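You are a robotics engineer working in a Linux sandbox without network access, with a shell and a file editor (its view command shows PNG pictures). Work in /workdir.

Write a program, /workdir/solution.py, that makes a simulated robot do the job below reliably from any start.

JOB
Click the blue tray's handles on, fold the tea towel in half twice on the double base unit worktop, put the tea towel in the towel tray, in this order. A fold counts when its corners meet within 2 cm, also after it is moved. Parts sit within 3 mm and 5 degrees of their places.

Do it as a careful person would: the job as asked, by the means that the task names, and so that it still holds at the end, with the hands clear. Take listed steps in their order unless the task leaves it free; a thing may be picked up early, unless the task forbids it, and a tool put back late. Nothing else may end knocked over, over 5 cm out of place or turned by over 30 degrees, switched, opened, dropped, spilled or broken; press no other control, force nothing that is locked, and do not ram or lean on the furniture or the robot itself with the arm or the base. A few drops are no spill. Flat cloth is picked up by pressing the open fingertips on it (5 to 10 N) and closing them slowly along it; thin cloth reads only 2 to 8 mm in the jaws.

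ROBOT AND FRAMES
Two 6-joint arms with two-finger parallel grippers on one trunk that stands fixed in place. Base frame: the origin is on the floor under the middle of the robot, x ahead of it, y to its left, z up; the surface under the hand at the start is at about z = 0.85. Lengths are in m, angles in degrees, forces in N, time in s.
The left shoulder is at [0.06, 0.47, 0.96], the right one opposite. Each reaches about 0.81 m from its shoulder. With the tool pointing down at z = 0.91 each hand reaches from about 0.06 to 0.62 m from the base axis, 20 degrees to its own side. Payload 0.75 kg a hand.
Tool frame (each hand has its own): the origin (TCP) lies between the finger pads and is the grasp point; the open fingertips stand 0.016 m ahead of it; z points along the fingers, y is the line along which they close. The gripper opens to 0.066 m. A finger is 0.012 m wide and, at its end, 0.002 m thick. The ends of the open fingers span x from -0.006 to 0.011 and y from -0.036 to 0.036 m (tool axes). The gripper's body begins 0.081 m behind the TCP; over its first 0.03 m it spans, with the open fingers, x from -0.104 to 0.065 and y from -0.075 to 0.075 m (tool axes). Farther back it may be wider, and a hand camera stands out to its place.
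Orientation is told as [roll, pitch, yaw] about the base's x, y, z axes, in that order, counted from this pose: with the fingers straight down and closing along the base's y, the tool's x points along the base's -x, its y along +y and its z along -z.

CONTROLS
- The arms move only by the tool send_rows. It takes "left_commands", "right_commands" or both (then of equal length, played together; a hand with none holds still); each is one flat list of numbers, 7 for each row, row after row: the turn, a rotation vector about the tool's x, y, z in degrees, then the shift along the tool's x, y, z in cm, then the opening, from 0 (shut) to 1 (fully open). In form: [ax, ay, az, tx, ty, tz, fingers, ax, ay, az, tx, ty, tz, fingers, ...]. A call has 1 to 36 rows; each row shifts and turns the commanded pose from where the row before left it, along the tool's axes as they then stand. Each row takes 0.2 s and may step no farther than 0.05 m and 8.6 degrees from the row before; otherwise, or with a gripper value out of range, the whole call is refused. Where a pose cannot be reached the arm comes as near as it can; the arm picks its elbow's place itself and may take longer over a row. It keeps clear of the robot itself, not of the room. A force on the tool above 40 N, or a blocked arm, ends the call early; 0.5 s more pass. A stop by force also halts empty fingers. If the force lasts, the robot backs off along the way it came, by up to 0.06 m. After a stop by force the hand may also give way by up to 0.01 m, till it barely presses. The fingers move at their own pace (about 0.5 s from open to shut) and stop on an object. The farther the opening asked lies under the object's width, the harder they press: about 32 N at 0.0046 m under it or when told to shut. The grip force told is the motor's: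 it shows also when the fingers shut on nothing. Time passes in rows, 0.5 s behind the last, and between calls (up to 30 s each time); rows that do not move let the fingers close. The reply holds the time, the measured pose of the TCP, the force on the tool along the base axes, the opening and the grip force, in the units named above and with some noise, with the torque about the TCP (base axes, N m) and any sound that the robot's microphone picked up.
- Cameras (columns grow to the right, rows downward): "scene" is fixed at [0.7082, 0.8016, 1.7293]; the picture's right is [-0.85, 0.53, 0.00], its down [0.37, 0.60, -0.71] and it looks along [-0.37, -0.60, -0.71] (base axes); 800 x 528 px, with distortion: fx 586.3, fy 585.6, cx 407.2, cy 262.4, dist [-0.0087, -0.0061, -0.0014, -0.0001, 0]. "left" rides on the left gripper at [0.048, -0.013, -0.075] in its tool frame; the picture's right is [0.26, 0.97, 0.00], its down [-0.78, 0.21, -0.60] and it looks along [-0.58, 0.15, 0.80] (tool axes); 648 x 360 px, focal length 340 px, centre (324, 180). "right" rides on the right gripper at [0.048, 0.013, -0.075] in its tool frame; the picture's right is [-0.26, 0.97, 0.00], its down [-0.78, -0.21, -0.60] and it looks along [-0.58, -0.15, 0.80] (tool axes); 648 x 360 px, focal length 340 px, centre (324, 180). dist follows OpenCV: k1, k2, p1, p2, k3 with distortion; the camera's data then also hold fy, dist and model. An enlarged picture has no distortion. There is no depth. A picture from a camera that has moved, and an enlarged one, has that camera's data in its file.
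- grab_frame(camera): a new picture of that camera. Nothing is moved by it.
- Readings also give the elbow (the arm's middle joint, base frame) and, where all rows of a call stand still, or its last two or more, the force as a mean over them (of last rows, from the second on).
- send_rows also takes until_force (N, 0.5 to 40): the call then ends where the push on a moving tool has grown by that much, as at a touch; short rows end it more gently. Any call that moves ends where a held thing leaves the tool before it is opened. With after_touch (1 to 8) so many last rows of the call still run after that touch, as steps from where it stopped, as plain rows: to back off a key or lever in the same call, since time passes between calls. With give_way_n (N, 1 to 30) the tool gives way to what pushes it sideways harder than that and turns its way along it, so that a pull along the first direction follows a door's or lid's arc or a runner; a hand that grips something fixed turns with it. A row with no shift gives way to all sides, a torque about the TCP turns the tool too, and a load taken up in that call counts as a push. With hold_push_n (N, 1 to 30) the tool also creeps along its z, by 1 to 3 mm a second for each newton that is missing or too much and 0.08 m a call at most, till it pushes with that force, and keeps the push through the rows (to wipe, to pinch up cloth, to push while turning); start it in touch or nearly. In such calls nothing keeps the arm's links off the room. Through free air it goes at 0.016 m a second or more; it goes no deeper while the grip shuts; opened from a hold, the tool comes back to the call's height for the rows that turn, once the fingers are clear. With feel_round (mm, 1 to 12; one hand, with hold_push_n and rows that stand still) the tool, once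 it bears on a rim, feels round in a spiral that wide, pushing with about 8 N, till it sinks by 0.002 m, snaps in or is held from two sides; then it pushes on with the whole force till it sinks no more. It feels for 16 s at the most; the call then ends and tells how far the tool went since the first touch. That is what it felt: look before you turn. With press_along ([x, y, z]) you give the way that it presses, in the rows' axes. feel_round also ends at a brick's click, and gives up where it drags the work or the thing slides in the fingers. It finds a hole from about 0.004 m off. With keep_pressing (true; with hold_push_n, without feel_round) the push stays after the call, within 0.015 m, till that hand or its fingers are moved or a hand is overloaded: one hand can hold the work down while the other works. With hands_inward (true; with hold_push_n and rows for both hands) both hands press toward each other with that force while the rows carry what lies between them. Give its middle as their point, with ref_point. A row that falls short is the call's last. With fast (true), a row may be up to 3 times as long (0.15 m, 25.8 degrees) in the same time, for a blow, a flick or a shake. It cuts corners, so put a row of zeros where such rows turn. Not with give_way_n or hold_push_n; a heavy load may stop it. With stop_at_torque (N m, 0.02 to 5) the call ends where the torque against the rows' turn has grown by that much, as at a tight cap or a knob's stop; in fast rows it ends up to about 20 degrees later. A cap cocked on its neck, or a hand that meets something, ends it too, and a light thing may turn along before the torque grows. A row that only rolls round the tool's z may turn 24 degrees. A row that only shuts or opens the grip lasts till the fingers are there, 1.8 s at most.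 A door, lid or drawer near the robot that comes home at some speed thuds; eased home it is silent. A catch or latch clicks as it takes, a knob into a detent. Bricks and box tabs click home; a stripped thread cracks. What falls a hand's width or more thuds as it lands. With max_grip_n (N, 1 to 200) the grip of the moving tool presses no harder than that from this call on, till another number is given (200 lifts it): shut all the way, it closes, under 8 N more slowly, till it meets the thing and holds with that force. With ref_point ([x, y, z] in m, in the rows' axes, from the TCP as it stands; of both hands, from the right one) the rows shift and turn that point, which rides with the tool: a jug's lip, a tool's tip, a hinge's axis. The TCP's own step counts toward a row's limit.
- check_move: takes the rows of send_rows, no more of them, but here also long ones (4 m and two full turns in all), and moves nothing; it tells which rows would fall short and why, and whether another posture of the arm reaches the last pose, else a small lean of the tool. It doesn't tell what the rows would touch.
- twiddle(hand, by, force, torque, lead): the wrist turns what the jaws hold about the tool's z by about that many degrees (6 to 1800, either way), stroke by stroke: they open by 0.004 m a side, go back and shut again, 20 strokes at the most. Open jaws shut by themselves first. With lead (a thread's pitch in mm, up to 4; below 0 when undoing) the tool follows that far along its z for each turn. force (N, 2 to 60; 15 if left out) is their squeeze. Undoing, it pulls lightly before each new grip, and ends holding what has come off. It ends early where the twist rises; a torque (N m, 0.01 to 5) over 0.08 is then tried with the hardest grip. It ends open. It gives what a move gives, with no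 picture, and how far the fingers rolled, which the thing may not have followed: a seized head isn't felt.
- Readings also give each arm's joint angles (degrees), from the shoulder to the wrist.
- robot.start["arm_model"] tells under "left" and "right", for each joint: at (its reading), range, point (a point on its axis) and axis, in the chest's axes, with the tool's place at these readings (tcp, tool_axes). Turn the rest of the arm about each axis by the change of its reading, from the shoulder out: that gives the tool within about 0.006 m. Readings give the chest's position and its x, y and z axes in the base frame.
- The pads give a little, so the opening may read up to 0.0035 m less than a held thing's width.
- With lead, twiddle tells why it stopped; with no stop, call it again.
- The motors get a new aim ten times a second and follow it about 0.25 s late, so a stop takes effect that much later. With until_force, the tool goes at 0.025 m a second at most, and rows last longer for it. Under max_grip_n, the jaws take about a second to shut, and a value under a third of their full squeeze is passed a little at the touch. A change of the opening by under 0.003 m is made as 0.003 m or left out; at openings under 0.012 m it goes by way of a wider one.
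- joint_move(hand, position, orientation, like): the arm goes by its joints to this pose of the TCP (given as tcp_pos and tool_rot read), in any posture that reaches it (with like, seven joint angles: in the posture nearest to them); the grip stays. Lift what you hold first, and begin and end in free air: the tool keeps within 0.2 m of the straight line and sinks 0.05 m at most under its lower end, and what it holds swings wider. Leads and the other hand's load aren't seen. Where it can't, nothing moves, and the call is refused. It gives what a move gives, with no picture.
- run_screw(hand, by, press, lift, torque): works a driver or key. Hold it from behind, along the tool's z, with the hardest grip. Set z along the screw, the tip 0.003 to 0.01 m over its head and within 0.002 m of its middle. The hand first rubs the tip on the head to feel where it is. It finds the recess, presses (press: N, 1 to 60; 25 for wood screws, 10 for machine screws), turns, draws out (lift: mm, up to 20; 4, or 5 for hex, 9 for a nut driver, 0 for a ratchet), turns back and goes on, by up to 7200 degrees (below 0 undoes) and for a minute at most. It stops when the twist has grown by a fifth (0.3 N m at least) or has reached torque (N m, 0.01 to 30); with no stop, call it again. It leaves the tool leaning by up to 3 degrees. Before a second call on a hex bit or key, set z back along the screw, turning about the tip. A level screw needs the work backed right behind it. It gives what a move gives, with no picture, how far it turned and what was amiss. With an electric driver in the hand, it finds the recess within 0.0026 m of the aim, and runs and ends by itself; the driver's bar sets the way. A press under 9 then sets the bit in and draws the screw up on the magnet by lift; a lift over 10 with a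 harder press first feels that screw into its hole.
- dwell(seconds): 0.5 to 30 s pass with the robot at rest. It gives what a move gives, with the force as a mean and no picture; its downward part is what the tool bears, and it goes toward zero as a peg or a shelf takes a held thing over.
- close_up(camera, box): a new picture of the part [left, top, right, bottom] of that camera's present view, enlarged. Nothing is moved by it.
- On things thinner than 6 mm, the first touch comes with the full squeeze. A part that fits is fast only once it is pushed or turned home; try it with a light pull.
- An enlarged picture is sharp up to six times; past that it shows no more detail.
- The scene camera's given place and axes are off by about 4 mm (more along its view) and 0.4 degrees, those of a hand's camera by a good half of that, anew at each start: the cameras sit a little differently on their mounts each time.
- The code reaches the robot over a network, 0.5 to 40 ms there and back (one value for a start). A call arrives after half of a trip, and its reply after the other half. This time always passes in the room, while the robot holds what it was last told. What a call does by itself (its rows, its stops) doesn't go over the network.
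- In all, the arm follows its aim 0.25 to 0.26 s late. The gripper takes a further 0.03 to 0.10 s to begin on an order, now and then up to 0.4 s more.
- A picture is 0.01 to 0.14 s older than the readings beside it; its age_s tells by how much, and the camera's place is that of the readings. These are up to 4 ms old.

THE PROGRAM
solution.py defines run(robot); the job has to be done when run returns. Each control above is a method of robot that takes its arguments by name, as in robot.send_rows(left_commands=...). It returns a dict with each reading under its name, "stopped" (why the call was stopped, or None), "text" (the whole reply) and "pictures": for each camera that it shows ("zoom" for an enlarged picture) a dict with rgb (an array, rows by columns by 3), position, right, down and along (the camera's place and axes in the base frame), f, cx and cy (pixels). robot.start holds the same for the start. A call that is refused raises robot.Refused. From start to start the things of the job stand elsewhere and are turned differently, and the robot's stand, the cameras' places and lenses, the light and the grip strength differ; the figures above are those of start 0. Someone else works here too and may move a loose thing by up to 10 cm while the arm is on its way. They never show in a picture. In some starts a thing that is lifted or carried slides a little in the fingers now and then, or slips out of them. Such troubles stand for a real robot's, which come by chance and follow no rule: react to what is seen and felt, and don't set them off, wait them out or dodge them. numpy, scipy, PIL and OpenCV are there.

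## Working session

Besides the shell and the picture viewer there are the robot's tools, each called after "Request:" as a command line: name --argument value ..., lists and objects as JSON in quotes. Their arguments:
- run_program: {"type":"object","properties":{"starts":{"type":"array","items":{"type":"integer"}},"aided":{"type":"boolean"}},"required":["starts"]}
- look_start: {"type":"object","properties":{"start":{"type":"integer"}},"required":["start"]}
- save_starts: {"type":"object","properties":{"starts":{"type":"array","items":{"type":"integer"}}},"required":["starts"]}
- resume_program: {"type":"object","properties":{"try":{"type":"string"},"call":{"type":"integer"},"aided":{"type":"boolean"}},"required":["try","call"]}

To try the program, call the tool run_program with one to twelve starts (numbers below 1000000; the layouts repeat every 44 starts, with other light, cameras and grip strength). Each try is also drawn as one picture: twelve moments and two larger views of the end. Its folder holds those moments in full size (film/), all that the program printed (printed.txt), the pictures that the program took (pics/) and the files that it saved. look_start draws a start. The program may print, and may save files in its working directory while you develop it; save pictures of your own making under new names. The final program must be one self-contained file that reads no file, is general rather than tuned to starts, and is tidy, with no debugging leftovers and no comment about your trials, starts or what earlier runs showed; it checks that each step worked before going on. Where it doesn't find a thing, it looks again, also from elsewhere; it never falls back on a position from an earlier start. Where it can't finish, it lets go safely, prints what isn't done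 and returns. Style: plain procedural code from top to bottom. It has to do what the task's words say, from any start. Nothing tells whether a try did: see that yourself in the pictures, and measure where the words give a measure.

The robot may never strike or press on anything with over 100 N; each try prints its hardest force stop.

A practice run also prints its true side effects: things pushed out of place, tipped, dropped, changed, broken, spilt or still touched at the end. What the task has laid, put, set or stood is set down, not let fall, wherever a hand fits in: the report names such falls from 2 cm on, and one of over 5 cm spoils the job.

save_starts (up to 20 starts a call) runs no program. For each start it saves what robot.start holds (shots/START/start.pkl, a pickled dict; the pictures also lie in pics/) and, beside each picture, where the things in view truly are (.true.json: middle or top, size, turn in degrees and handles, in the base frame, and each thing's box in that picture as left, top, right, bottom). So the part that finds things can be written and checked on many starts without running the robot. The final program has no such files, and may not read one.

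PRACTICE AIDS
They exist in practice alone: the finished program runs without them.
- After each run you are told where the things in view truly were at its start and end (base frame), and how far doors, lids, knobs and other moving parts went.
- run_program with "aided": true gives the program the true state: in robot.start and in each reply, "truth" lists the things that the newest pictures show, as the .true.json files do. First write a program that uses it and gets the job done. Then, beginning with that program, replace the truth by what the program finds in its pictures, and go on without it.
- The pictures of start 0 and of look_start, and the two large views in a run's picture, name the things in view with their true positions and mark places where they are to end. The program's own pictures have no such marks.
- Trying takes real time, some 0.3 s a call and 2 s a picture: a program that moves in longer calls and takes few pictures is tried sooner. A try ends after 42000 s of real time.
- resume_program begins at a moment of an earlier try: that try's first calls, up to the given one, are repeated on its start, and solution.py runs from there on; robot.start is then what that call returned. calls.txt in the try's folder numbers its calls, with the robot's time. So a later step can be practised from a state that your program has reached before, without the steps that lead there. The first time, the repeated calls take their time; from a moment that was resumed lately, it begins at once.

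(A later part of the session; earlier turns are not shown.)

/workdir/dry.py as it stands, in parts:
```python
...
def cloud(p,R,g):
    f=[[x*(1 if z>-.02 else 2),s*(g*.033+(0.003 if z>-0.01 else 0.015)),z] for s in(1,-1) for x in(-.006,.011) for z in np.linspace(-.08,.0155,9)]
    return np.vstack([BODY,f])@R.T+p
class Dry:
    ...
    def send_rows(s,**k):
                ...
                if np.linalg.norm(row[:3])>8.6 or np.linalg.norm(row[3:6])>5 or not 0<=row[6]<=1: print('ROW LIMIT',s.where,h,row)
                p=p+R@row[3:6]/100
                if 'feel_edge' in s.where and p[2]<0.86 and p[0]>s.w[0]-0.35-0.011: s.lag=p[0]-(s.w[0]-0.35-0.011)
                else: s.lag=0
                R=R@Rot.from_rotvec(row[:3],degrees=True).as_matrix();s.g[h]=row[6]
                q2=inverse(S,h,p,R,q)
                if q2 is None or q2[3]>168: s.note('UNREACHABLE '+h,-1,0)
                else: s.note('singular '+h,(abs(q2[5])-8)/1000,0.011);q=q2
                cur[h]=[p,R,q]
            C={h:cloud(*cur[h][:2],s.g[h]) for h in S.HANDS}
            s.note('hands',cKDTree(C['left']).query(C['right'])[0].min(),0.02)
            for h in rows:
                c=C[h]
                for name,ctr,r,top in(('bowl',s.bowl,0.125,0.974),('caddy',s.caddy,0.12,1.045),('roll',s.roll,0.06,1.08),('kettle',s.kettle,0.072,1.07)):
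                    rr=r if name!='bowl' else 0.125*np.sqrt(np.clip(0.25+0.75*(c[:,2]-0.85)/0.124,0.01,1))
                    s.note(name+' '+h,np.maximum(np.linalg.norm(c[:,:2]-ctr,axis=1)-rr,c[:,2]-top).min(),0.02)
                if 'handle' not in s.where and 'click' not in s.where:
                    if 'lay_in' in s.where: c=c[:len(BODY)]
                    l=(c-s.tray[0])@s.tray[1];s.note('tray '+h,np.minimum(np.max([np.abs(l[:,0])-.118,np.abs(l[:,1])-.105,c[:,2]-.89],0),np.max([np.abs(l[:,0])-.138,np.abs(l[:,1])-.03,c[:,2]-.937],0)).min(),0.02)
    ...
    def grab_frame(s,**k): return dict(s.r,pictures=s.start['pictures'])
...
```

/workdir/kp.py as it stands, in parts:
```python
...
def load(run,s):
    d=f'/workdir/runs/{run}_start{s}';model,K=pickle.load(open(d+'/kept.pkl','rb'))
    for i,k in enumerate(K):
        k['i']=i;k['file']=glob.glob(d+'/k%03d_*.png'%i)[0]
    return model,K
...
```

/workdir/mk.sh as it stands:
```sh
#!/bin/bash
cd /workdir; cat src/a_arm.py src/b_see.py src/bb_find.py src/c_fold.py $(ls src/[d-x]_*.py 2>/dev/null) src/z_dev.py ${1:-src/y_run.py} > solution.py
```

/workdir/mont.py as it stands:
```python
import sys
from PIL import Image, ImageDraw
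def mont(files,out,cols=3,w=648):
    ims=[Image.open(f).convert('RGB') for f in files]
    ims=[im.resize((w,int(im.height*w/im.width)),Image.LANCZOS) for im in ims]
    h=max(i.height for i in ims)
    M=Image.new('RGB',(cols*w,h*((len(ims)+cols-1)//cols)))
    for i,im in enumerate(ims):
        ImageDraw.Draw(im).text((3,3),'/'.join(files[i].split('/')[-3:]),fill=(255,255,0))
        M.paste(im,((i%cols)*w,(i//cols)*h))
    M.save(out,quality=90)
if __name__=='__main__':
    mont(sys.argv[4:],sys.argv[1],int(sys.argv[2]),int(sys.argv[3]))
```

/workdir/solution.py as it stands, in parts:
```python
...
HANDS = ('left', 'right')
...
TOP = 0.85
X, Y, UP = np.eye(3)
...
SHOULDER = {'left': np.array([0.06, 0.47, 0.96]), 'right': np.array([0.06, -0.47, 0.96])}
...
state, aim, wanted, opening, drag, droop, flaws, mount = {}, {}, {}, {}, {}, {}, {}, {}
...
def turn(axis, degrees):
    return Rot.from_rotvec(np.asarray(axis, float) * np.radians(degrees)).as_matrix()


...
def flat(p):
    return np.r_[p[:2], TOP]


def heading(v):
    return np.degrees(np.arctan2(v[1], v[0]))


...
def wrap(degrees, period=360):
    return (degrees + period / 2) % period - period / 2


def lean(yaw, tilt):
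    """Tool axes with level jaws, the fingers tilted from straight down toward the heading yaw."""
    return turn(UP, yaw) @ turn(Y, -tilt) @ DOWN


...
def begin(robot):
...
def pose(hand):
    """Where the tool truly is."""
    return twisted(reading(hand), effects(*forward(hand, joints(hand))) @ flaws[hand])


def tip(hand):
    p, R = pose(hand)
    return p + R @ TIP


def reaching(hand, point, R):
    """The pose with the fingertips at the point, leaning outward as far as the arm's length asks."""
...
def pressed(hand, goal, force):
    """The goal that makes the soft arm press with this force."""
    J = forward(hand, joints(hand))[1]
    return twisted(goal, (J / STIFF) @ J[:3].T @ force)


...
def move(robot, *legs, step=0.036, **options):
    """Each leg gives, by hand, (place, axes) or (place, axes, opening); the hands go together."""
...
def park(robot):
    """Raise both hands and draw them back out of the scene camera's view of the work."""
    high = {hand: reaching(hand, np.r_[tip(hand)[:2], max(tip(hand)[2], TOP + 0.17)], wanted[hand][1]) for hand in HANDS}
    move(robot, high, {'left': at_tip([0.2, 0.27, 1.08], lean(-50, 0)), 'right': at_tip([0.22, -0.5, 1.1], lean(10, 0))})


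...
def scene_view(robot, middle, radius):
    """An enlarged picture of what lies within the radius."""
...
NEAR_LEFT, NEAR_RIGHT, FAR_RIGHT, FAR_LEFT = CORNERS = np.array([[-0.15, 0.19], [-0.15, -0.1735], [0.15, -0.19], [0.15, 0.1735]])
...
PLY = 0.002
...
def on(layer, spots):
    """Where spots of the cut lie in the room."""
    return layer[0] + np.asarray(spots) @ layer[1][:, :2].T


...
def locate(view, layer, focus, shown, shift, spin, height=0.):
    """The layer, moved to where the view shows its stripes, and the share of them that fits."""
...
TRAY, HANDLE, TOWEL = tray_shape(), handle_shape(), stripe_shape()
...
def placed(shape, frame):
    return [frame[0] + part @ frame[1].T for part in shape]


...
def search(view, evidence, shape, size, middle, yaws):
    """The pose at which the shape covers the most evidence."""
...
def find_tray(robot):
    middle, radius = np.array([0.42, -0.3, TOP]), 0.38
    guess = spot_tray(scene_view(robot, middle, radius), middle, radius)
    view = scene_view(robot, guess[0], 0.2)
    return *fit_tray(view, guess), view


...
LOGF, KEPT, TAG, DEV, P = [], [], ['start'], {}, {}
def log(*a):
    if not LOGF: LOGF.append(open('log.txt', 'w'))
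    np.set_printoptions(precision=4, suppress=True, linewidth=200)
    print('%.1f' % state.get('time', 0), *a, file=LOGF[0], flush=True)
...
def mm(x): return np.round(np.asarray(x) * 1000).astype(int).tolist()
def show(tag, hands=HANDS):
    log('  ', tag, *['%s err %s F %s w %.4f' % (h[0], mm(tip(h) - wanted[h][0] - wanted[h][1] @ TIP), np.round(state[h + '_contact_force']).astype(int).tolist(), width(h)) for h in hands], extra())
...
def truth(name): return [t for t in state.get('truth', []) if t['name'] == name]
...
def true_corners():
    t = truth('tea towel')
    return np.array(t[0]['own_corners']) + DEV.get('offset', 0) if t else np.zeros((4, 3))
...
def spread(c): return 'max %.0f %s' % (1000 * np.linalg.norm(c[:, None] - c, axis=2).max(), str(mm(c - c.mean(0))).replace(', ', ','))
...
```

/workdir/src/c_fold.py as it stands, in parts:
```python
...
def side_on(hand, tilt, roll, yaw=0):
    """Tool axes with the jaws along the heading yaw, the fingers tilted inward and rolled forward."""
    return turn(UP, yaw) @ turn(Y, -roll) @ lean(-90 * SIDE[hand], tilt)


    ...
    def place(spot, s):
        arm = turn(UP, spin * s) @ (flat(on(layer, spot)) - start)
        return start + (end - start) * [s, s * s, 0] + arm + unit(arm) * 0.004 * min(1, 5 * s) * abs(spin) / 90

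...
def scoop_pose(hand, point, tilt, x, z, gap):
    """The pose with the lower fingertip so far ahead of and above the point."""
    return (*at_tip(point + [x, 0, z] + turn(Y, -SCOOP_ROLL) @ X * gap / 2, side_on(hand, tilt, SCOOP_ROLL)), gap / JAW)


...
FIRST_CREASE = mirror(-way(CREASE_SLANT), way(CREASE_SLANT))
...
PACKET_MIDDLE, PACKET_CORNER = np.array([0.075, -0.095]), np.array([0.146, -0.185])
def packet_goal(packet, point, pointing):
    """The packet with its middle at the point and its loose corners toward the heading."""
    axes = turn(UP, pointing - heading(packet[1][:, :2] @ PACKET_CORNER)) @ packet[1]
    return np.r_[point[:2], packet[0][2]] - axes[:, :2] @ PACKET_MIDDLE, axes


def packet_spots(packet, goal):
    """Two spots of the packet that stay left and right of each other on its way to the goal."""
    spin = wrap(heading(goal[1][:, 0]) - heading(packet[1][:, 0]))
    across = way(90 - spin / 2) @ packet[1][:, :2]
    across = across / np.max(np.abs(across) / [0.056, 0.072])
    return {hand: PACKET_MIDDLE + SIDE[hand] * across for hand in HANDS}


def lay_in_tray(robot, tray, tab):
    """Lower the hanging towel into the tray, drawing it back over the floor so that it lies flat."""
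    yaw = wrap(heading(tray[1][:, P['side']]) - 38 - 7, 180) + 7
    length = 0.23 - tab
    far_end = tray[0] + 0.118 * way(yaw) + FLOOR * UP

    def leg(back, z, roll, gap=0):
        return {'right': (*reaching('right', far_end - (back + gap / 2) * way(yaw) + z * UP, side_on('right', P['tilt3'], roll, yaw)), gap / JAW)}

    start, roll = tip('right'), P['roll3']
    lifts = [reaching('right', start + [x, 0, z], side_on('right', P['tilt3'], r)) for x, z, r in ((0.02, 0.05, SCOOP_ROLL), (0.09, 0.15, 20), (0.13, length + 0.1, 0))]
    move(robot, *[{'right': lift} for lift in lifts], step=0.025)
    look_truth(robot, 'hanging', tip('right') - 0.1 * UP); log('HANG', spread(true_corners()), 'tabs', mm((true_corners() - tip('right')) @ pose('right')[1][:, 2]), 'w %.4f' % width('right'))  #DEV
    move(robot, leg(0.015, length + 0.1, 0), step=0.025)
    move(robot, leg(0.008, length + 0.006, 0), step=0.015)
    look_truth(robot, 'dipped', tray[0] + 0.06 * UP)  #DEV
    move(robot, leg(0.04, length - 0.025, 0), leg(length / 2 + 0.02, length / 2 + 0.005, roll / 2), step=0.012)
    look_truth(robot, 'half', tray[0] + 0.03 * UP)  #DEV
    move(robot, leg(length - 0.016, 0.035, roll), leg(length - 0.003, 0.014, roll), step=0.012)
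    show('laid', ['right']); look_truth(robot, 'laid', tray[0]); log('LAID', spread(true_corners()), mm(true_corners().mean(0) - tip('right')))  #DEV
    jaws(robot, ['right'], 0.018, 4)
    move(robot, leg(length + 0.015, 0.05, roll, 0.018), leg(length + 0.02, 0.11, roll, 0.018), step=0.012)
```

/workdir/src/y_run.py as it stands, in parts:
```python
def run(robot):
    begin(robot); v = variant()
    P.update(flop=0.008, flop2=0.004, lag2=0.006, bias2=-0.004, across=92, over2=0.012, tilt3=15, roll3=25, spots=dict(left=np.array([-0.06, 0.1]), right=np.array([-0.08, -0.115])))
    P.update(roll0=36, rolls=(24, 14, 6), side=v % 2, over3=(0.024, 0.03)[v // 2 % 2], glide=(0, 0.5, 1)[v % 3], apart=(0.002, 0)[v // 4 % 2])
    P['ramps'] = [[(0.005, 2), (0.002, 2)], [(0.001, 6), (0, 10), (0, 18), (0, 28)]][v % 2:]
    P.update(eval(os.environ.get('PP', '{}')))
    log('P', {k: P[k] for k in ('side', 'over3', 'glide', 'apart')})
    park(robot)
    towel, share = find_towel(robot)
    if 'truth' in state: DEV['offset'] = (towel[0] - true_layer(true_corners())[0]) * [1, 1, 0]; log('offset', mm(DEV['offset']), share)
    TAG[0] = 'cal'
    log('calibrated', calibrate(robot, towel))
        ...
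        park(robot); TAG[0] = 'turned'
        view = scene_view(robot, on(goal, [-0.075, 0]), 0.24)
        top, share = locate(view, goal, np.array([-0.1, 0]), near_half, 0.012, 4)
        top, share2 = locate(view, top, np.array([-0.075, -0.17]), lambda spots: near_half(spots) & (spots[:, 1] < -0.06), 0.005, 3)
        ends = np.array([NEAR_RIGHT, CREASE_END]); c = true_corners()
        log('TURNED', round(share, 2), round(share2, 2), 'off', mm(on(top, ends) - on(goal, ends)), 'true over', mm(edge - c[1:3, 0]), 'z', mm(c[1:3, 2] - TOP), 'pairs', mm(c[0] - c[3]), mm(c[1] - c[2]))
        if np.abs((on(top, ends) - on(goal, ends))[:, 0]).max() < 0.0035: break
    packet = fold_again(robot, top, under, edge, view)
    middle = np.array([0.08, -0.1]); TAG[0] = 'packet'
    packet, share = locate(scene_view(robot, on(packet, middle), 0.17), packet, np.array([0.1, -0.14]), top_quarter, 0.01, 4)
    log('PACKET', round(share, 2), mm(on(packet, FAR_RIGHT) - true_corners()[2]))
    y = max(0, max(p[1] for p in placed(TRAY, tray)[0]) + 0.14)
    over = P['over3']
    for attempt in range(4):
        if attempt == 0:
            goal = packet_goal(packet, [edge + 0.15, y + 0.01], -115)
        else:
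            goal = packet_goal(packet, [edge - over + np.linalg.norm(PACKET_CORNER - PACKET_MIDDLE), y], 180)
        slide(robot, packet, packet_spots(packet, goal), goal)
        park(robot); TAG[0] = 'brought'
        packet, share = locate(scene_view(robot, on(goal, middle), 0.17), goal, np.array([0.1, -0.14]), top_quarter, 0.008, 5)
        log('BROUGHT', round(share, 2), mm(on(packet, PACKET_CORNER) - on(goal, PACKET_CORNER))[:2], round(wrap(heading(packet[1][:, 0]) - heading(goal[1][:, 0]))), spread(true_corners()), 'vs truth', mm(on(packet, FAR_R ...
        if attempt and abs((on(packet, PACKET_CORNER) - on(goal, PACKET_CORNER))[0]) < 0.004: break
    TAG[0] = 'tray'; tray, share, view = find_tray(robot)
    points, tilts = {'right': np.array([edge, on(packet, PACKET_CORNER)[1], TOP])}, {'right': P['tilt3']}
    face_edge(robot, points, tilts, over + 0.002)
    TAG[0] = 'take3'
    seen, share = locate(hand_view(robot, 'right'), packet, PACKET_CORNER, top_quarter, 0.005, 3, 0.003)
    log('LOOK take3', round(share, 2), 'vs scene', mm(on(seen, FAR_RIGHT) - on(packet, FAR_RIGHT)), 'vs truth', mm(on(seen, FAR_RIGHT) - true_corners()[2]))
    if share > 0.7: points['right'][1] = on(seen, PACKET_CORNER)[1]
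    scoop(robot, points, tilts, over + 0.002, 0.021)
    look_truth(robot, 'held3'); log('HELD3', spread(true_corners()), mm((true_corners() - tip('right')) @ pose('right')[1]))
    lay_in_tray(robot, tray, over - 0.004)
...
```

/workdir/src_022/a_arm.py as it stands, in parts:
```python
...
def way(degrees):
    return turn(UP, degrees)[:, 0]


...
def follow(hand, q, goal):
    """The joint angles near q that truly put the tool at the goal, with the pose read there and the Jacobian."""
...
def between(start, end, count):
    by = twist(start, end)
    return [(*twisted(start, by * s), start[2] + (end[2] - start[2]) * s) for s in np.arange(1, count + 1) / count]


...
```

```bash
cd /workdir && python3 - <<'E'
s=open('src/c_fold.py').read()
a=s.index('def packet_spots'); b=s.index('def lay_in_tray')
s=s[:a]+'''def swivel(robot, packet, goal):
    """Press the left hand's open fingertips on the packet, draw it near, turn it round and slide it to the goal."""
    spin = wrap(heading(goal[1][:, 0]) - heading(packet[1][:, 0]))
    start, end = flat(on(packet, PACKET_MIDDLE)), flat(on(goal, PACKET_MIDDLE))
    pivot = end + 0.035 * X if abs(spin) > 30 else start
    first = heading(start - SHOULDER['left'])
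    path = [np.r_[start, first], np.r_[pivot, heading(pivot - SHOULDER['left'])], np.r_[pivot, first + spin], np.r_[end, first + spin]]

    def leg(place, z, force=0, toward=np.zeros(3)):
        return {'left': (*pressed('left', reaching('left', place[:3] + z * UP, lean(place[3], 0)), force * (0.4 * toward - UP)), 1.)}

    move(robot, leg(path[0], 0.12), leg(path[0], 0.03))
    move(robot, leg(path[0], 0.007, P['press']), step=0.012, touching=True)
    missed = flat(tip('left')) - start
    legs = []
    for a, b in zip(path, path[1:]):
        length = np.linalg.norm((b - a)[:3])
        legs += [leg(place, 0.007, P['press'], (b - a)[:3] / max(length, 0.01)) for place in np.linspace(a, b, 2 + int(max(length / 0.015, abs(b - a)[3] / 6)))[1:]]
    move(robot, *legs, touching=True)
    for _ in range(2):
        short = end + turn(UP, spin) @ missed - flat(tip('left'))
        if np.linalg.norm(short) > 0.003:
            move(robot, {'left': (wanted['left'][0] + short, wanted['left'][1])}, touching=True)
    show('swivelled', ['left'])  #DEV
    here = pose('left')
    move(robot, *[{'left': (here[0] + z * UP, here[1])} for z in (0, 0.01, 0.04)], step=0.015)


'''+s[b:]
open('src/c_fold.py','w').write(s)
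y=open('src/y_run.py').read()
a=y.index("    middle = np.array([0.08, -0.1]); TAG[0] = 'packet'")
y=y[:a]+'''    finish(robot, packet, tray, edge)


def finish(robot, packet, tray, edge):
    middle = np.array([0.08, -0.1]); TAG[0] = 'packet'
    packet, share = locate(scene_view(robot, on(packet, middle), 0.17), packet, np.array([0.1, -0.14]), top_quarter, 0.01, 4)
    log('PACKET', round(share, 2), mm(on(packet, FAR_RIGHT) - true_corners()[2]), spread(true_corners()))
    y = max(0.07, max(p[1] for p in placed(TRAY, tray)[0]) + 0.16)
    over = P['over3']
    for attempt in range(3):
        goal = packet_goal(packet, [edge - over + np.linalg.norm(PACKET_CORNER - PACKET_MIDDLE), y], 180)
        swivel(robot, packet, goal)
        park(robot); TAG[0] = 'brought'
        packet, share = locate(scene_view(robot, on(goal, middle), 0.17), goal, np.array([0.1, -0.14]), top_quarter, 0.008, 8)
        log('BROUGHT', round(share, 2), mm(on(packet, PACKET_CORNER) - on(goal, PACKET_CORNER))[:2], round(wrap(heading(packet[1][:, 0]) - heading(goal[1][:, 0]))), spread(true_corners()), 'vs truth', mm(on(packet, FAR_RIGHT) - true_corners()[2]), 'over', mm(edge - true_corners()[:, 0]))
        if abs((on(packet, PACKET_CORNER) - on(goal, PACKET_CORNER))[0]) < 0.004: break
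'''+y[y.index("    TAG[0] = 'tray'; tray, share, view = find_tray(robot)\n    points"):]
y=y.replace("P.update(roll0=36,","P.update(press=6, roll0=36,")
open('src/y_run.py','w').write(y)
r=y[y.index('def finish'):]
open('res3.py','w').write('''

def resume(robot, src):
    model, kept = pickle.load(open(src + '/kept.pkl', 'rb'))
    robot.start['pictures'] = {c: robot.grab_frame(camera=c)['pictures'][c] for c in ('scene', 'left', 'right')}
    robot.start['arm_model'] = model
    begin(robot)
    flaws.update(kept[-1]['flaws']); mount.update(kept[-1]['mount']); DEV['offset'] = kept[-1]['offset']
    state['truth'] = robot.grab_frame(camera='scene').get('truth')
    for hand in HANDS: wanted[hand] = pose(hand)
    return truth('double base unit worktop')[0]['top'][0] - 0.35 + DEV['offset'][0]


def run(robot):
    edge = resume(robot, '/workdir/runs/022_start' + re.search(r'start(\\d+)', os.getcwd()).group(1))
    P.update(tilt3=15, roll3=25, side=1, over3=0.026, press=6)
    P.update(eval(open('/workdir/pp.txt').read()))
    tray = find_tray(robot)[0]
    axes = turn(UP, 0) @ np.diag([1, 1, 1.])
    c = true_corners()
    best = None
    for yaw in range(0, 360, 15):
        axes = turn(UP, yaw)
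        guess = np.r_[c.mean(0)[:2] - axes[:2, :2] @ PACKET_CORNER, TOP + 4 * PLY], axes
        if abs(wrap(heading(axes[:, :2] @ PACKET_CORNER) + 38)) < 8: best = guess
    finish(robot, best, tray, edge)


''')
E
echo "{}" > pp.txt
cat > mkres.sh <<'E'
#!/bin/bash
cd /workdir; (cat ${1:-res3.py}; sed -n '/^def finish/,$p' src/y_run.py) > /tmp/resrun.py; ./mk.sh /tmp/resrun.py
E
chmod +x mkres.sh; ./mk.sh; python3 dry.py 44 58 51 63 | cut -c1-900; python3 - <<'E'
import sys; sys.path.insert(0,'/workdir')
import solution as S, numpy as np
print(np.linalg.det(S.FIRST_CREASE[1]))
E
```

```text
-- 44 calls 109 t 205
    singular left 10 #77 fold_again/face_edge; singular left 10 #80 fold_again/scoop; singular left -1 #84 fold_again/carry_over
-- 58 calls 109 t 208
    tray right 11 #9 feel_edge; tray right -4 #73 slide; tray right 3 #65 fold_once/carry_over; tray right 2 #66 fold_once/lay_down; singular left 8 #77 fold_again/face_edge; singular left 10 #80 fold_again/scoop; singular left -3 #84 fold_again/carry_over; tray right 5 #86 fold_again/lay_down
-- 51 calls 113 t 208
    bowl left 10 #8 calibrate; bowl left 1 #69 fold_once/carry_over; bowl left 2 #70 fold_once/lay_down; singular left 4 #81 fold_again/face_edge; singular right 10 #81 fold_again/face_edge; singular left 4 #84 fold_again/scoop; singular right 7 #84 fold_again/scoop; singular left 9 #87 fold_again; singular right 11 #87 fold_again; singular left 1 #88 fold_again/carry_over; bowl left 9 #92 fold_again/lay_down
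-- 63 calls 113 t 210
    singular left 6 #6 calibrate; tray right 10 #70 fold_once/lay_down; singular left 4 #81 fold_again/face_edge; singular right 10 #81 fold_again/face_edge; singular left 4 #84 fold_again/scoop; singular right 7 #84 fold_again/scoop; singular left 9 #87 fold_again; singular right 11 #87 fold_again; singular left 1 #88 fold_again/carry_over; tray right 3 #88 fold_again/carry_over; tray right 9 #90 fold_again/lay_down
-1.0
```

```bash
cd /workdir && python3 - <<'E'
s=open('res3.py').read()
a=s.index("    axes = turn(UP, 0)"); b=s.index("    finish(")
s=s[:a]+"    axes = np.array([[0, -1, 0], [-1, 0, 0], [0, 0, 1.]])\n    best = np.r_[true_corners().mean(0)[:2] - axes[:2, :2] @ PACKET_CORNER, TOP + 4 * PLY], axes\n"+s[b:]
open('res3.py','w').write(s)
E
./mkres.sh; tail -5 solution.py | cut -c1-100
```

```text
    scoop(robot, points, tilts, over + 0.002, 0.021)
    look_truth(robot, 'held3'); log('HELD3', spread(true_corners()), mm((true_corners() - tip('right
    lay_in_tray(robot, tray, over - 0.004)
    park(robot)
    c = look_truth(robot, 'end', tray[0]); log('END', spread(c), mm(relative(tray, (c.mean(0), np.ey
```

Request:
resume_program --try "022_start172" --call 154 --aided true

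```text
start 172: the program ran to its end; ended at 249 s after 36 calls; force stops 0; side effects: none; picture: runs/023_start172/film.png
truly, at the start (base frame, m): towel tray middle [0.429, -0.411, 0.876], turned -89.0 degrees; tray handle middle [0.418, -0.356, 0.877], turned -93.0 degrees; tray handle middle [0.42, -0.446, 0.877], turned -85.0 degrees; tea towel middle [0.526, 0.0, 0.851], its own corners [[0.362, 0.192, 0.855], [0.371, -0.171, 0.854], [0.672, -0.18, 0.852], [0.662, 0.183, 0.851]], 100% lying open; double base unit worktop top [0.648, 0.135, 0.85], turned -90.0 degrees; cloth tray top [0.429, -0.411, 0.854], turned -89.0 degrees; steel mixing bowl middle [0.48, 0.34, 0.912], turned -90.0 degrees; food waste caddy lid middle [0.779, 0.33, 1.045], turned to -0.0 degrees (shut 0.0, open 108.0); kettle switch middle [0.65, -0.419, 0.888], turned to 0.0 degrees (shut 0.0, open 14.0); food waste caddy middle [0.78, 0.33, 0.944], turned -90.0 degrees
truly, at the end (base frame, m): towel tray middle [0.422, -0.406, 0.876], turned -89.0 degrees; tray handle middle [0.419, -0.278, 0.913], turned -89.0 degrees; tray handle middle [0.425, -0.534, 0.913], turned -89.0 degrees; tea towel middle [0.42, -0.406, 0.859], its own corners [[0.326, -0.33, 0.855], [0.332, -0.344, 0.861], [0.328, -0.332, 0.863], [0.333, -0.338, 0.855]], 28% lying open; double base unit worktop top [0.648, 0.135, 0.85], turned -90.0 degrees; cloth tray top [0.422, -0.406, 0.854], turned -89.0 degrees; steel mixing bowl middle [0.48, 0.34, 0.912], turned -90.0 degrees
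truly, parts that move: food waste caddy lid turns from 0 (shut) to 108 (open) degrees: -0 at the start, -0 to -0 on the way, -0 at the end; kettle switch turns from 0 (shut) to 14 (open) degrees: 0 at the start, 0 to 0 on the way, 0 at the end; kettle lid turns from 0 (shut) to 82 (open) degrees: -0 at the start, -0 to -0 on the way, -0 at the end; food waste caddy handle turns from -94 (shut) to 94 (open) degrees: -94 at the start, -94 to -94 on the way, -94 at the end; top drawer slides from 0 (shut) to 565 (open) mm: 0 at the start, 0 to 0 on the way, 0 at the end; second drawer slides from 0 (shut) to 565 (open) mm: 0 at the start, 0 to 0 on the way, 0 at the end; third drawer slides from 0 (shut) to 565 (open) mm: 0 at the start, 0 to 0 on the way, 0 at the end; right double base unit door turns from 0 (shut) to 108 (open) degrees: 0 at the start, 0 to 0 on the way, 0 at the end
```

```bash
cd /workdir && cut -c1-250 runs/023_start172/log.txt; ls runs/023_start172/k*; python3 mont.py v/m.png 4 400 runs/023_start172/k*_z.png
```

```text
190.6 PACKET 0.98 [-1, -4, -2] max 16 [[3,-7,-4],[0,8,2],[3,-5,5],[-5,5,-4]]
203.8    swivelled l err [8, 1, 9] F [7, -4, 6] w 0.0658 
210.6 BROUGHT 0.98 [-4, 1] 1 max 17 [[-5,3,-6],[4,-6,5],[-6,3,5],[8,1,-4]] vs truth [-2, -1, 6] over [33, 24, 34, 20]
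216.5 LOOK take3 0.97 vs scene [2, 3, 0] vs truth [0, 2, 6]
218.6    under r err [0, 0, 0] F [-2, -6, 0] w 0.0660 
220.2    lifted r err [-2, 1, -7] F [-1, 1, -2] w 0.0660 
224.4    shut r err [1, -2, 0] F [0, -1, 0] w 0.0034 
224.4 HELD3 max 19 [[2,1,-4],[1,-5,0],[-6,2,10],[4,1,-6]] [[-2, 4, -17], [3, 2, -22], [-7, 1, -32], [-1, 3, -14]]
228.2 HANG max 18 [[0,4,-2],[2,-3,-3],[-4,-5,10],[1,5,-4]] tabs [-17, -21, -32, -15] w 0.0034
241.6    laid r err [3, -1, 1] F [1, 0, 3] w 0.0034 
241.6 LAID max 18 [[2,1,-4],[-2,-5,0],[-3,3,11],[2,0,-6]] [-8, 4, 21]
248.5 END max 16 [[-4,6,-3],[2,-8,3],[-2,4,5],[3,-2,-3]] [78, 99, 9] 0.28
runs/023_start172/k000_start_z.png
runs/023_start172/k001_start_z.png
runs/023_start172/k002_packet_z.png
runs/023_start172/k003_brought_z.png
runs/023_start172/k004_tray_z.png
runs/023_start172/k005_tray_z.png
runs/023_start172/k006_take3_r.png
runs/023_start172/k007_held3_z.png
runs/023_start172/k008_hanging_z.png
runs/023_start172/k009_dipped_z.png
runs/023_start172/k010_half_z.png
runs/023_start172/k011_laid_z.png
runs/023_start172/k012_end_z.png
runs/023_start172/kept.pkl
```

View /workdir/v/m.png

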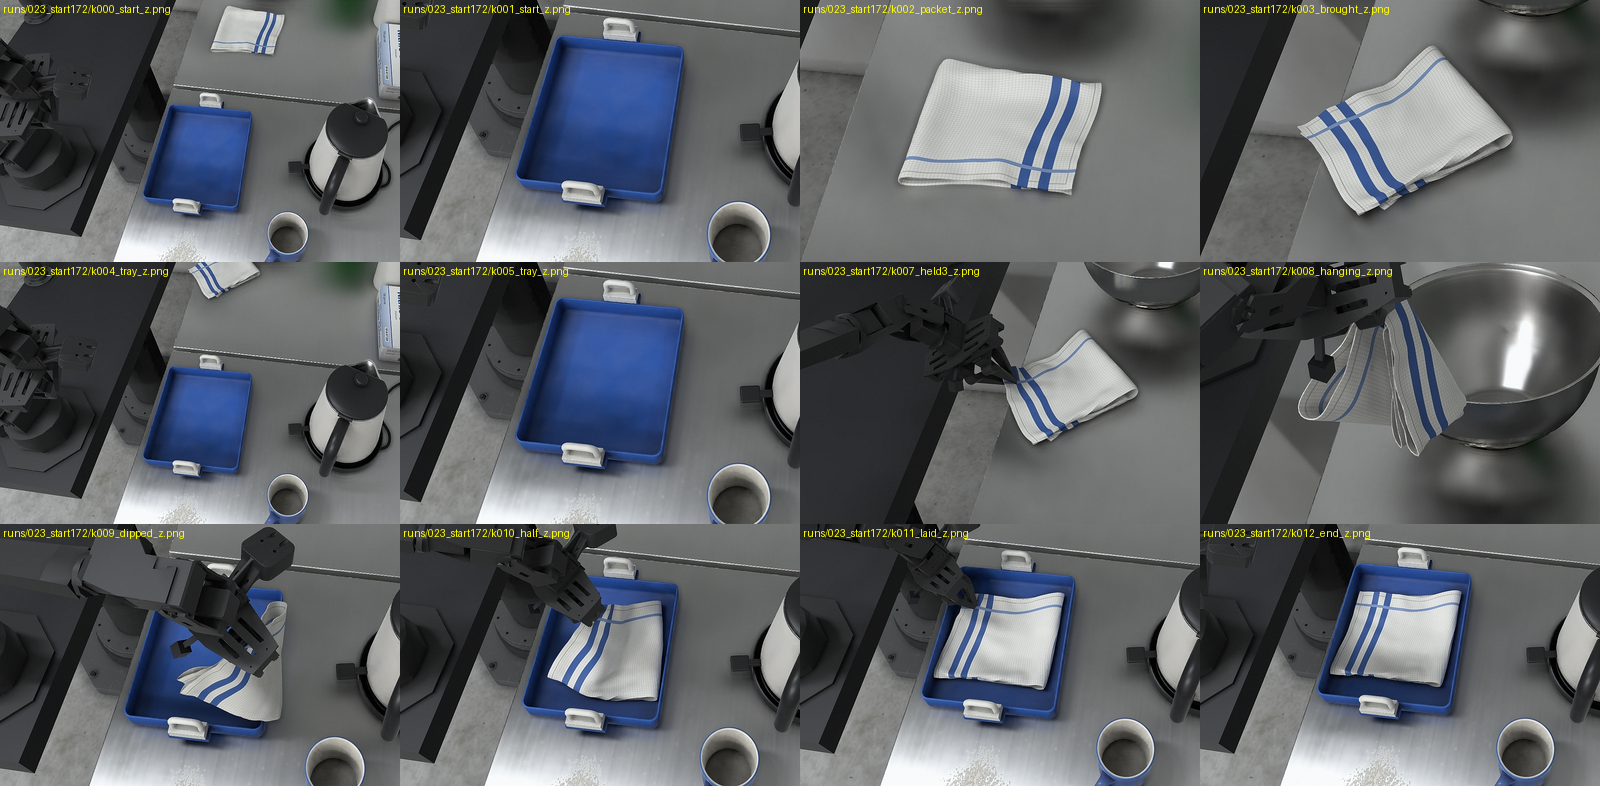

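```bash
cd /workdir && python3 - <<'E'
s=open('src/c_fold.py').read()
s=s.replace("yaw = wrap(heading(tray[1][:, P['side']]) - 38 - 7, 180) + 7","yaw = wrap(heading(tray[1][:, 0]), 90) - 39")
s=s.replace("far_end = tray[0] + 0.118 * way(yaw)","far_end = tray[0] + 0.126 * way(yaw)")
s=s.replace("leg(length + 0.015, 0.05, roll, 0.018), leg(length + 0.02, 0.11, roll, 0.018)","leg(length + 0.008, 0.05, roll, 0.018), leg(length + 0.015, 0.11, roll, 0.018)")
open('src/c_fold.py','w').write(s)
d=open('dry.py').read()
d=d.replace("                cur[h]=[p,R,q]\n","                cur[h]=[p,R,q]\n                if os.environ.get('Q') and os.environ['Q'] in s.where and h==os.environ.get('QH','left') and i%2==0: print(s.where,i,np.round(p,3),np.round(q[[0,1,3,4,5,6]]).astype(int))\n")
open('dry.py','w').write(d)
E
./mk.sh; Q=fold_again python3 dry.py 14 | cut -c1-150 | grep -v scoop | head -50; Q=fold_again:3 python3 dry.py 19 | grep carry | cut -c1-150
```

```text
#87 fold_again:986/face_edge:859 0 [0.205 0.258 1.09 ] [ 57 -21 106  -2  92   4]
#87 fold_again:986/face_edge:859 2 [0.209 0.242 1.079] [ 61 -22 109  -6  84   1]
#87 fold_again:986/face_edge:859 4 [0.212 0.225 1.068] [ 64 -23 113 -10  75  -1]
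#87 fold_again:986/face_edge:859 6 [0.216 0.208 1.057] [ 67 -24 118 -14  66  -3]
#87 fold_again:986/face_edge:859 8 [0.22  0.191 1.045] [ 69 -24 122 -18  56  -4]
#87 fold_again:986/face_edge:859 10 [0.224 0.174 1.034] [ 71 -24 127 -24  45  -5]
#87 fold_again:986/face_edge:859 12 [0.228 0.157 1.023] [ 71 -23 131 -31  34  -4]
#87 fold_again:986/face_edge:859 14 [0.232 0.14  1.012] [ 71 -21 135 -44  22   2]
#87 fold_again:986/face_edge:859 16 [0.232 0.13  0.953] [ 71 -12 140 -82  16  42]
#87 fold_again:986/face_edge:859 18 [0.232 0.12  0.894] [  72    0  143 -125   20   88]
#93 fold_again:998 0 [0.228 0.12  0.879] [  73    3  144 -131   23   95]
#93 fold_again:998 2 [0.202 0.12  0.883] [  79    2  145 -121   25   90]
#94 fold_again:1007/carry_over:899 0 [0.217 0.119 0.897] [  74   -1  143 -118   19   84]
#94 fold_again:1007/carry_over:899 2 [0.247 0.116 0.922] [ 65  -4 137 -75   5  35]
#94 fold_again:1007/carry_over:899 4 [0.277 0.114 0.947] [ 56  -5 129  22  14 -64]
#94 fold_again:1007/carry_over:899 6 [0.303 0.112 0.969] [ 50  -3 121  31  27 -73]
#94 fold_again:1007/carry_over:899 8 [0.328 0.109 0.99 ] [ 44   1 111  33  40 -73]
#94 fold_again:1007/carry_over:899 10 [0.354 0.107 1.012] [ 40   5 101  34  51 -72]
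#94 fold_again:1007/carry_over:899 12 [0.391 0.104 1.026] [ 36  13  87  35  64 -71]
#94 fold_again:1007/carry_over:899 14 [0.427 0.101 1.019] [ 33  20  78  35  67 -73]
#94 fold_again:1007/carry_over:899 16 [0.46  0.098 1.001] [ 31  27  71  36  69 -75]
#94 fold_again:1007/carry_over:899 18 [0.491 0.095 0.973] [ 30  34  63  36  71 -77]
#94 fold_again:1007/carry_over:899 20 [0.517 0.093 0.946] [ 29  41  57  37  71 -79]
#94 fold_again:1007/carry_over:899 22 [0.538 0.091 0.918] [ 28  47  51  37  71 -81]
#95 fold_again:1015/lay_down:907 0 [0.555 0.09  0.898] [ 27  52  47  39  70 -84]
#96 fold_again:1015/lay_down:908 0 [0.564 0.09  0.887] [ 26  53  47  40  67 -88]
#96 fold_again:1015/lay_down:908 2 [0.569 0.089 0.877] [ 26  54  47  41  66 -90]
#97 fold_again:1015/lay_down:910 0 [0.569 0.089 0.877] [ 26  54  47  41  66 -90]
#97 fold_again:1015/lay_down:910 2 [0.569 0.089 0.877] [ 26  54  47  41  66 -90]
#98 fold_again:1015/lay_down:911 0 [0.574 0.088 0.883] [ 26  54  48  42  65 -91]
#98 fold_again:1015/lay_down:911 2 [0.582 0.087 0.894] [ 25  53  48  44  63 -94]
#98 fold_again:1015/lay_down:911 4 [0.59  0.086 0.906] [ 25  52  48  46  61 -97]
#99 fold_again:1015/lay_down:912 0 [0.594 0.086 0.941] [ 25  49  48  46  61 -97]
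#100 fold_again:1016/park:243 0 [0.593 0.086 0.971] [ 24  47  48  47  61 -98]
#100 fold_again:1016/park:243 2 [0.592 0.087 1.032] [ 24  42  48  49  61 -98]
#100 fold_again:1016/park:243 4 [0.546 0.108 1.039] [ 26  28  66  42  56 -91]
#100 fold_again:1016/park:243 6 [0.5   0.129 1.047] [ 28  18  78  34  54 -78]
#100 fold_again:1016/park:243 8 [0.455 0.15  1.054] [ 31   9  87  24  55 -64]
#100 fold_again:1016/park:243 10 [0.409 0.172 1.062] [ 35   2  93  16  59 -50]
#100 fold_again:1016/park:243 12 [0.363 0.193 1.069] [ 39  -5  97   9  66 -36]
#100 fold_again:1016/park:243 14 [0.317 0.214 1.077] [ 43 -10 100   4  74 -24]
#100 fold_again:1016/park:243 16 [0.271 0.235 1.084] [ 47 -15 102   1  83 -12]
#100 fold_again:1016/park:243 18 [0.225 0.256 1.092] [ 52 -19 103   0  92  -1]
-- 14 calls 119 t 215
    tray right 11 #9 feel_edge; tray right -4 #83 slide; tray right 7 #75 fold_once/carry_over; tray right -1 #77 fold_once/lay_down; singular left 8 
    singular left 6 #6 calibrate; tray right 8 #80 fold_once/lay_down; singular left 4 #91 fold_again/face_edge; singular right 10 #91 fold_again/face
```

```bash
cd /workdir && cat > sing.py <<'E'
import pickle,numpy as np,solution as S,dry
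from scipy.spatial import cKDTree
S.state.update(pickle.load(open('shots/0/start.pkl','rb')))
for h in S.HANDS: S.flaws[h]=np.zeros(15)
def ev(path,tilts,y,verbose=False):
    st={'left':np.array([0.212,y+0.058,0.862]),'right':np.array([0.212,y-0.063,0.862])}
    res={};L=0.33;poses={}
    for h in S.HANDS:
        pts=[S.reaching(h,S.flat(st[h])+[s*L,0,z*L],S.side_on(h,tilts[h]+dt[h=='right'],r)) for s,z,r,dt in [(0,0.04,38,(0,0))]+path]
        P=[p for a,b in zip(pts,pts[1:]) for p in S.between((*a,0),(*b,0),8)]
        q=np.array([72,0,0,143,-125,20,88.])*([1,1,1,1,1,1,1] if h=='left' else [-1,1,1,1,-1,1,-1]);qs=[]
        for _ in range(3): q=S.follow(h,q,P[0][:2])[0]
        for p in P: q=S.follow(h,q,p[:2])[0];qs.append(q)
        res[h]=np.abs(np.array(qs)[:,5]).min();poses[h]=P
    cl=min(cKDTree(dry.cloud(*a)).query(dry.cloud(*b))[0].min() for a,b in list(zip(*poses.values()))[::3])
    return round(res['left']),round(res['right']),round(cl*1000)
T={'left':37,'right':32}
Z=(0,0)
for name,path in {
 'now':[(0.04,.1,36,Z),(.2,.24,24,Z),(.3,.33,14,Z),(.4,.42,6,Z),(.5,.46,0,Z)],
 'hold':[(0.04,.1,38,Z),(.2,.24,38,Z),(.3,.33,38,Z),(.4,.42,28,Z),(.5,.46,14,Z)],
 'more':[(0.04,.1,44,Z),(.2,.24,48,Z),(.3,.33,44,Z),(.4,.42,32,Z),(.5,.46,14,Z)],
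 'hold-t':[(0.04,.1,38,(-3,0)),(.2,.24,38,(-7,0)),(.3,.33,38,(-7,0)),(.4,.42,28,(-3,0)),(.5,.46,14,Z)],
 'more-t':[(0.04,.1,42,(-3,0)),(.2,.24,45,(-7,0)),(.3,.33,42,(-7,0)),(.4,.42,32,(-3,0)),(.5,.46,14,Z)],
 'high':[(0.04,.16,38,Z),(.2,.36,38,Z),(.3,.42,38,Z),(.4,.45,28,Z),(.5,.46,14,Z)],
}.items():
    print(name,[ev(path,T,y) for y in (-0.01,0.02,0.06,0.1)])
E
python3 sing.py; grep -h "STOP" runs/022*/log.txt | cut -c1-330
```

```text
now [(10, 16, 38), (8, 18, 38), (5, 21, 38), (3, 24, 38)]
hold [(13, 19, 38), (10, 21, 38), (7, 24, 38), (4, 27, 38)]
more [(13, 19, 38), (11, 21, 38), (8, 24, 38), (4, 28, 38)]
hold-t [(23, 19, 21), (21, 21, 21), (18, 24, 21), (15, 27, 21)]
more-t [(21, 19, 21), (19, 21, 21), (17, 24, 21), (14, 28, 21)]
high [(17, 23, 38), (15, 25, 38), (12, 27, 38), (10, 29, 38)]
185.4    STOP left hand out of reach, approached as far as the arm can: row 7 (row 7: the arm can't take that pose from this posture; short by 0.006 m and 4.0 degrees)
186.5    STOP left hand out of reach, approached as far as the arm can: row 1 (row 1: the arm can't take that pose from this posture; short by 0.005 m and 2.0 degrees)
190.3    STOP left hand out of reach, approached as far as the arm can: row 2 (row 2: the arm would meet the robot's body; short by 0.005 m and 0.0 degrees)
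186.4    STOP left hand out of reach, approached as far as the arm can: row 7 (row 7: the arm can't take that pose from this posture; short by 0.007 m and 4.0 degrees)
187.5    STOP left hand out of reach, approached as far as the arm can: row 1 (row 1: the arm can't take that pose from this posture; short by 0.004 m and 2.0 degrees)
209.4    STOP left hand out of reach, approached as far as the arm can: row 7 (row 7: the arm can't take that pose from this posture; short by 0.008 m and 2.0 degrees)
```

```bash
cd /workdir && python3 - <<'E'
s=open('sing.py').read()
s=s[:s.index("T={'left'")].replace("y+0.058","y+0.036").replace("y-0.063","y-0.069")
s+='''
Z=(0,0)
def sc(tilts,y,edge):
    out=[]
    for h,dy in(('left',.036),('right',-.069)):
        q=np.array([72,0,0,143,-125,20,88.])*([1,1,1,1,1,1,1] if h=='left' else [-1,1,1,1,-1,1,-1]);m=99
        for x,z,g in((-.033,.13,.066),(-.033,.07,.066),(-.033,.012,.066),(-.03,-.018,.066),(-.005,.01,.066),(-.005,.01,0),(0.212-edge,.015,0)):
            P=S.scoop_pose(h,np.array([edge,y+dy,.85]),tilts[h],x,z,g)
            for _ in range(3): q=S.follow(h,q,P[:2])[0]
            m=min(m,abs(q[5]))
        out.append(round(m))
    return tuple(out)
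path=[(0.04,.12,38,Z),(.2,.29,38,Z),(.3,.36,38,Z),(.4,.43,28,Z),(.5,.46,14,Z)]
for y in (0.02,0.05,0.09):
  for l,r in((37,32),(34,35),(31,38),(28,41),(25,44),(31,35),(28,38)):
    T={'left':l,'right':r};print(y,(l,r),ev(path,T,y),sc(T,y,.248),sc(T,y,.298))
'''
open('sing.py','w').write(s)
E
python3 sing.py
```

```text
0.02 (37, 32) (13, 22, 22) (18, 20) (12, 14)
0.02 (34, 35) (18, 17, 22) (19, 18) (13, 12)
0.02 (31, 38) (23, 12, 23) (21, 17) (15, 12)
0.02 (28, 41) (27, 8, 24) (24, 16) (18, 9)
0.02 (25, 44) (32, 3, 27) (27, 14) (22, 7)
0.02 (31, 35) (23, 17, 15) (21, 18) (15, 12)
0.02 (28, 38) (27, 12, 17) (24, 17) (18, 12)
0.05 (37, 32) (11, 24, 22) (18, 21) (11, 16)
0.05 (34, 35) (16, 19, 22) (18, 19) (12, 13)
0.05 (31, 38) (21, 15, 23) (20, 17) (14, 12)
0.05 (28, 41) (25, 10, 24) (22, 17) (16, 10)
0.05 (25, 44) (30, 5, 27) (25, 14) (20, 8)
0.05 (31, 35) (21, 19, 15) (20, 19) (14, 13)
0.05 (28, 38) (25, 15, 17) (22, 17) (16, 12)
0.09 (37, 32) (8, 27, 22) (16, 23) (8, 18)
0.09 (34, 35) (13, 22, 22) (17, 20) (12, 15)
0.09 (31, 38) (18, 18, 23) (18, 18) (12, 12)
0.09 (28, 41) (22, 13, 24) (20, 16) (14, 11)
0.09 (25, 44) (27, 9, 27) (23, 15) (17, 9)
0.09 (31, 35) (18, 22, 15) (18, 20) (12, 15)
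0.09 (28, 38) (22, 18, 17) (20, 18) (14, 12)
```

```bash
cd /workdir && grep -n -B6 -A8 "robot's body" runs/022_start135/log.txt | cut -c1-220; grep -n "path = " src_022/c_fold.py; python3 - <<'E'
import pickle,numpy as np
m,k=pickle.load(open('/workdir/runs/022_start135/kept.pkl','rb'))
for e in k:
    if e['tag'] in('take2','far2'): s=e['state'];print(e['tag'],s['time'],s['left_tcp_pos'],s['left_tool_rot'],s['left_joint angles'],s['left_elbow'],s['right_tcp_pos'])
print(np.round(k[-1]['flaws']['left'],3))
E
```

```text
55-152.6 LOOK strip right 0.91 vs rigid [2, 1, 0] vs truth [2, 0, 1] under [2, 2, 2]
56-169.3 TURNED 0.8 0.92 off [[4, -3, 0], [2, -3, 0]] true over [13, 19] z [-3, -16] pairs [10, -8, 1] [6, 6, 13]
57-183.4 TURNED 0.82 0.92 off [[-1, 3, 0], [2, 3, 0]] true over [17, 21] z [-8, -22] pairs [11, -8, 1] [4, 6, 14]
58-188.3 LOOK take2 left 0.81 vs scene [-5, -1, 1] vs truth [-10, -1, 13] under [-17, -1, 27]
59-188.3 LOOK take2 right 0.86 vs scene [-1, -3, -1] vs truth [-1, -3, 11] under [-8, -4, 25]
60-188.3    far end 0.92 vs rigid [-2, 1, 0] vs truth [0, -3, 2]
61:190.3    STOP left hand out of reach, approached as far as the arm can: row 2 (row 2: the arm would meet the robot's body; short by 0.005 m and 0.0 degrees)
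62-191.2    under l err [-4, 3, -7] F [-1, 3, 2] w 0.0661 r err [-8, 1, -3] F [-2, -4, 2] w 0.0661 
63-192.8    lifted l err [-2, -1, -3] F [-1, 0, -2] w 0.0661 r err [-1, 1, -4] F [0, 0, -3] w 0.0661 
64-197.3    shut l err [3, 0, 2] F [1, 1, 1] w 0.0023 r err [3, -3, 3] F [0, -2, 2] w 0.0031 
65-198.5 TAB2 0.87 plain [-29, -12, 0] far end lag [0, -9, 0] free length 342 true (tool) [[-11, 0, -18], [10, 2, -2]] far vs truth [2, -1] under [8, 4]
66-204.7 LOOK land2 0.95 moved [4, 2, 0] vs truth [-2, -3, 2] w 0.0023 0.0031
67-221.2 RES2 max 28 [[6,-8,-6],[9,6,-2],[-10,4,14],[-5,-1,-7]] miss [-1, 9, 13] tip-low [-23, 19, 12] tab [[1, -2, 22], [-3, -9, -2]] hand [2, 1] low moved [8, 4] [2, -2] [0, 1]
68-221.2 PACKET 0.9 [25, -8, -14]
69-234.2 BROUGHT 0.91 [2, 0, 0] max 29 [[7,-8,-6],[8,7,-2],[-11,3,14],[-5,-1,-7]] [28, -6, -14]
239:    path = [(0.04, 0.1, SCOOP_ROLL), (0.2, 0.24, SCOOP_ROLL), (0.3, 0.33, 30), (0.4, 0.42, 14), (0.5, 0.46, 0)]
take2 188.3 [0.2128, 0.078, 0.8907] [43.3, -27.8, -116.8] [77.2, 5.6, 0.0, 135.6, -114.1, 20.0, 79.0] [0.0799, 0.3838, 1.2531] [0.2352, -0.035, 0.8941]
take2 188.3 [0.2128, 0.078, 0.8907] [43.3, -27.8, -116.8] [77.2, 5.6, 0.0, 135.6, -114.1, 20.0, 79.0] [0.0799, 0.3838, 1.2531] [0.2352, -0.035, 0.8941]
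far2 198.5 [0.1946, 0.0801, 0.8805] [43.7, -27.6, -117.1] [81.1, 6.7, 0.0, 137.2, -114.9, 23.5, 82.8] [0.075, 0.3773, 1.2511] [0.2146, -0.0383, 0.8856]
[-0.009 -0.007 -0.002  0.04   0.029 -0.017 -0.    -0.009 -0.001 -0.
 -0.     0.     0.002  0.     0.   ]
```

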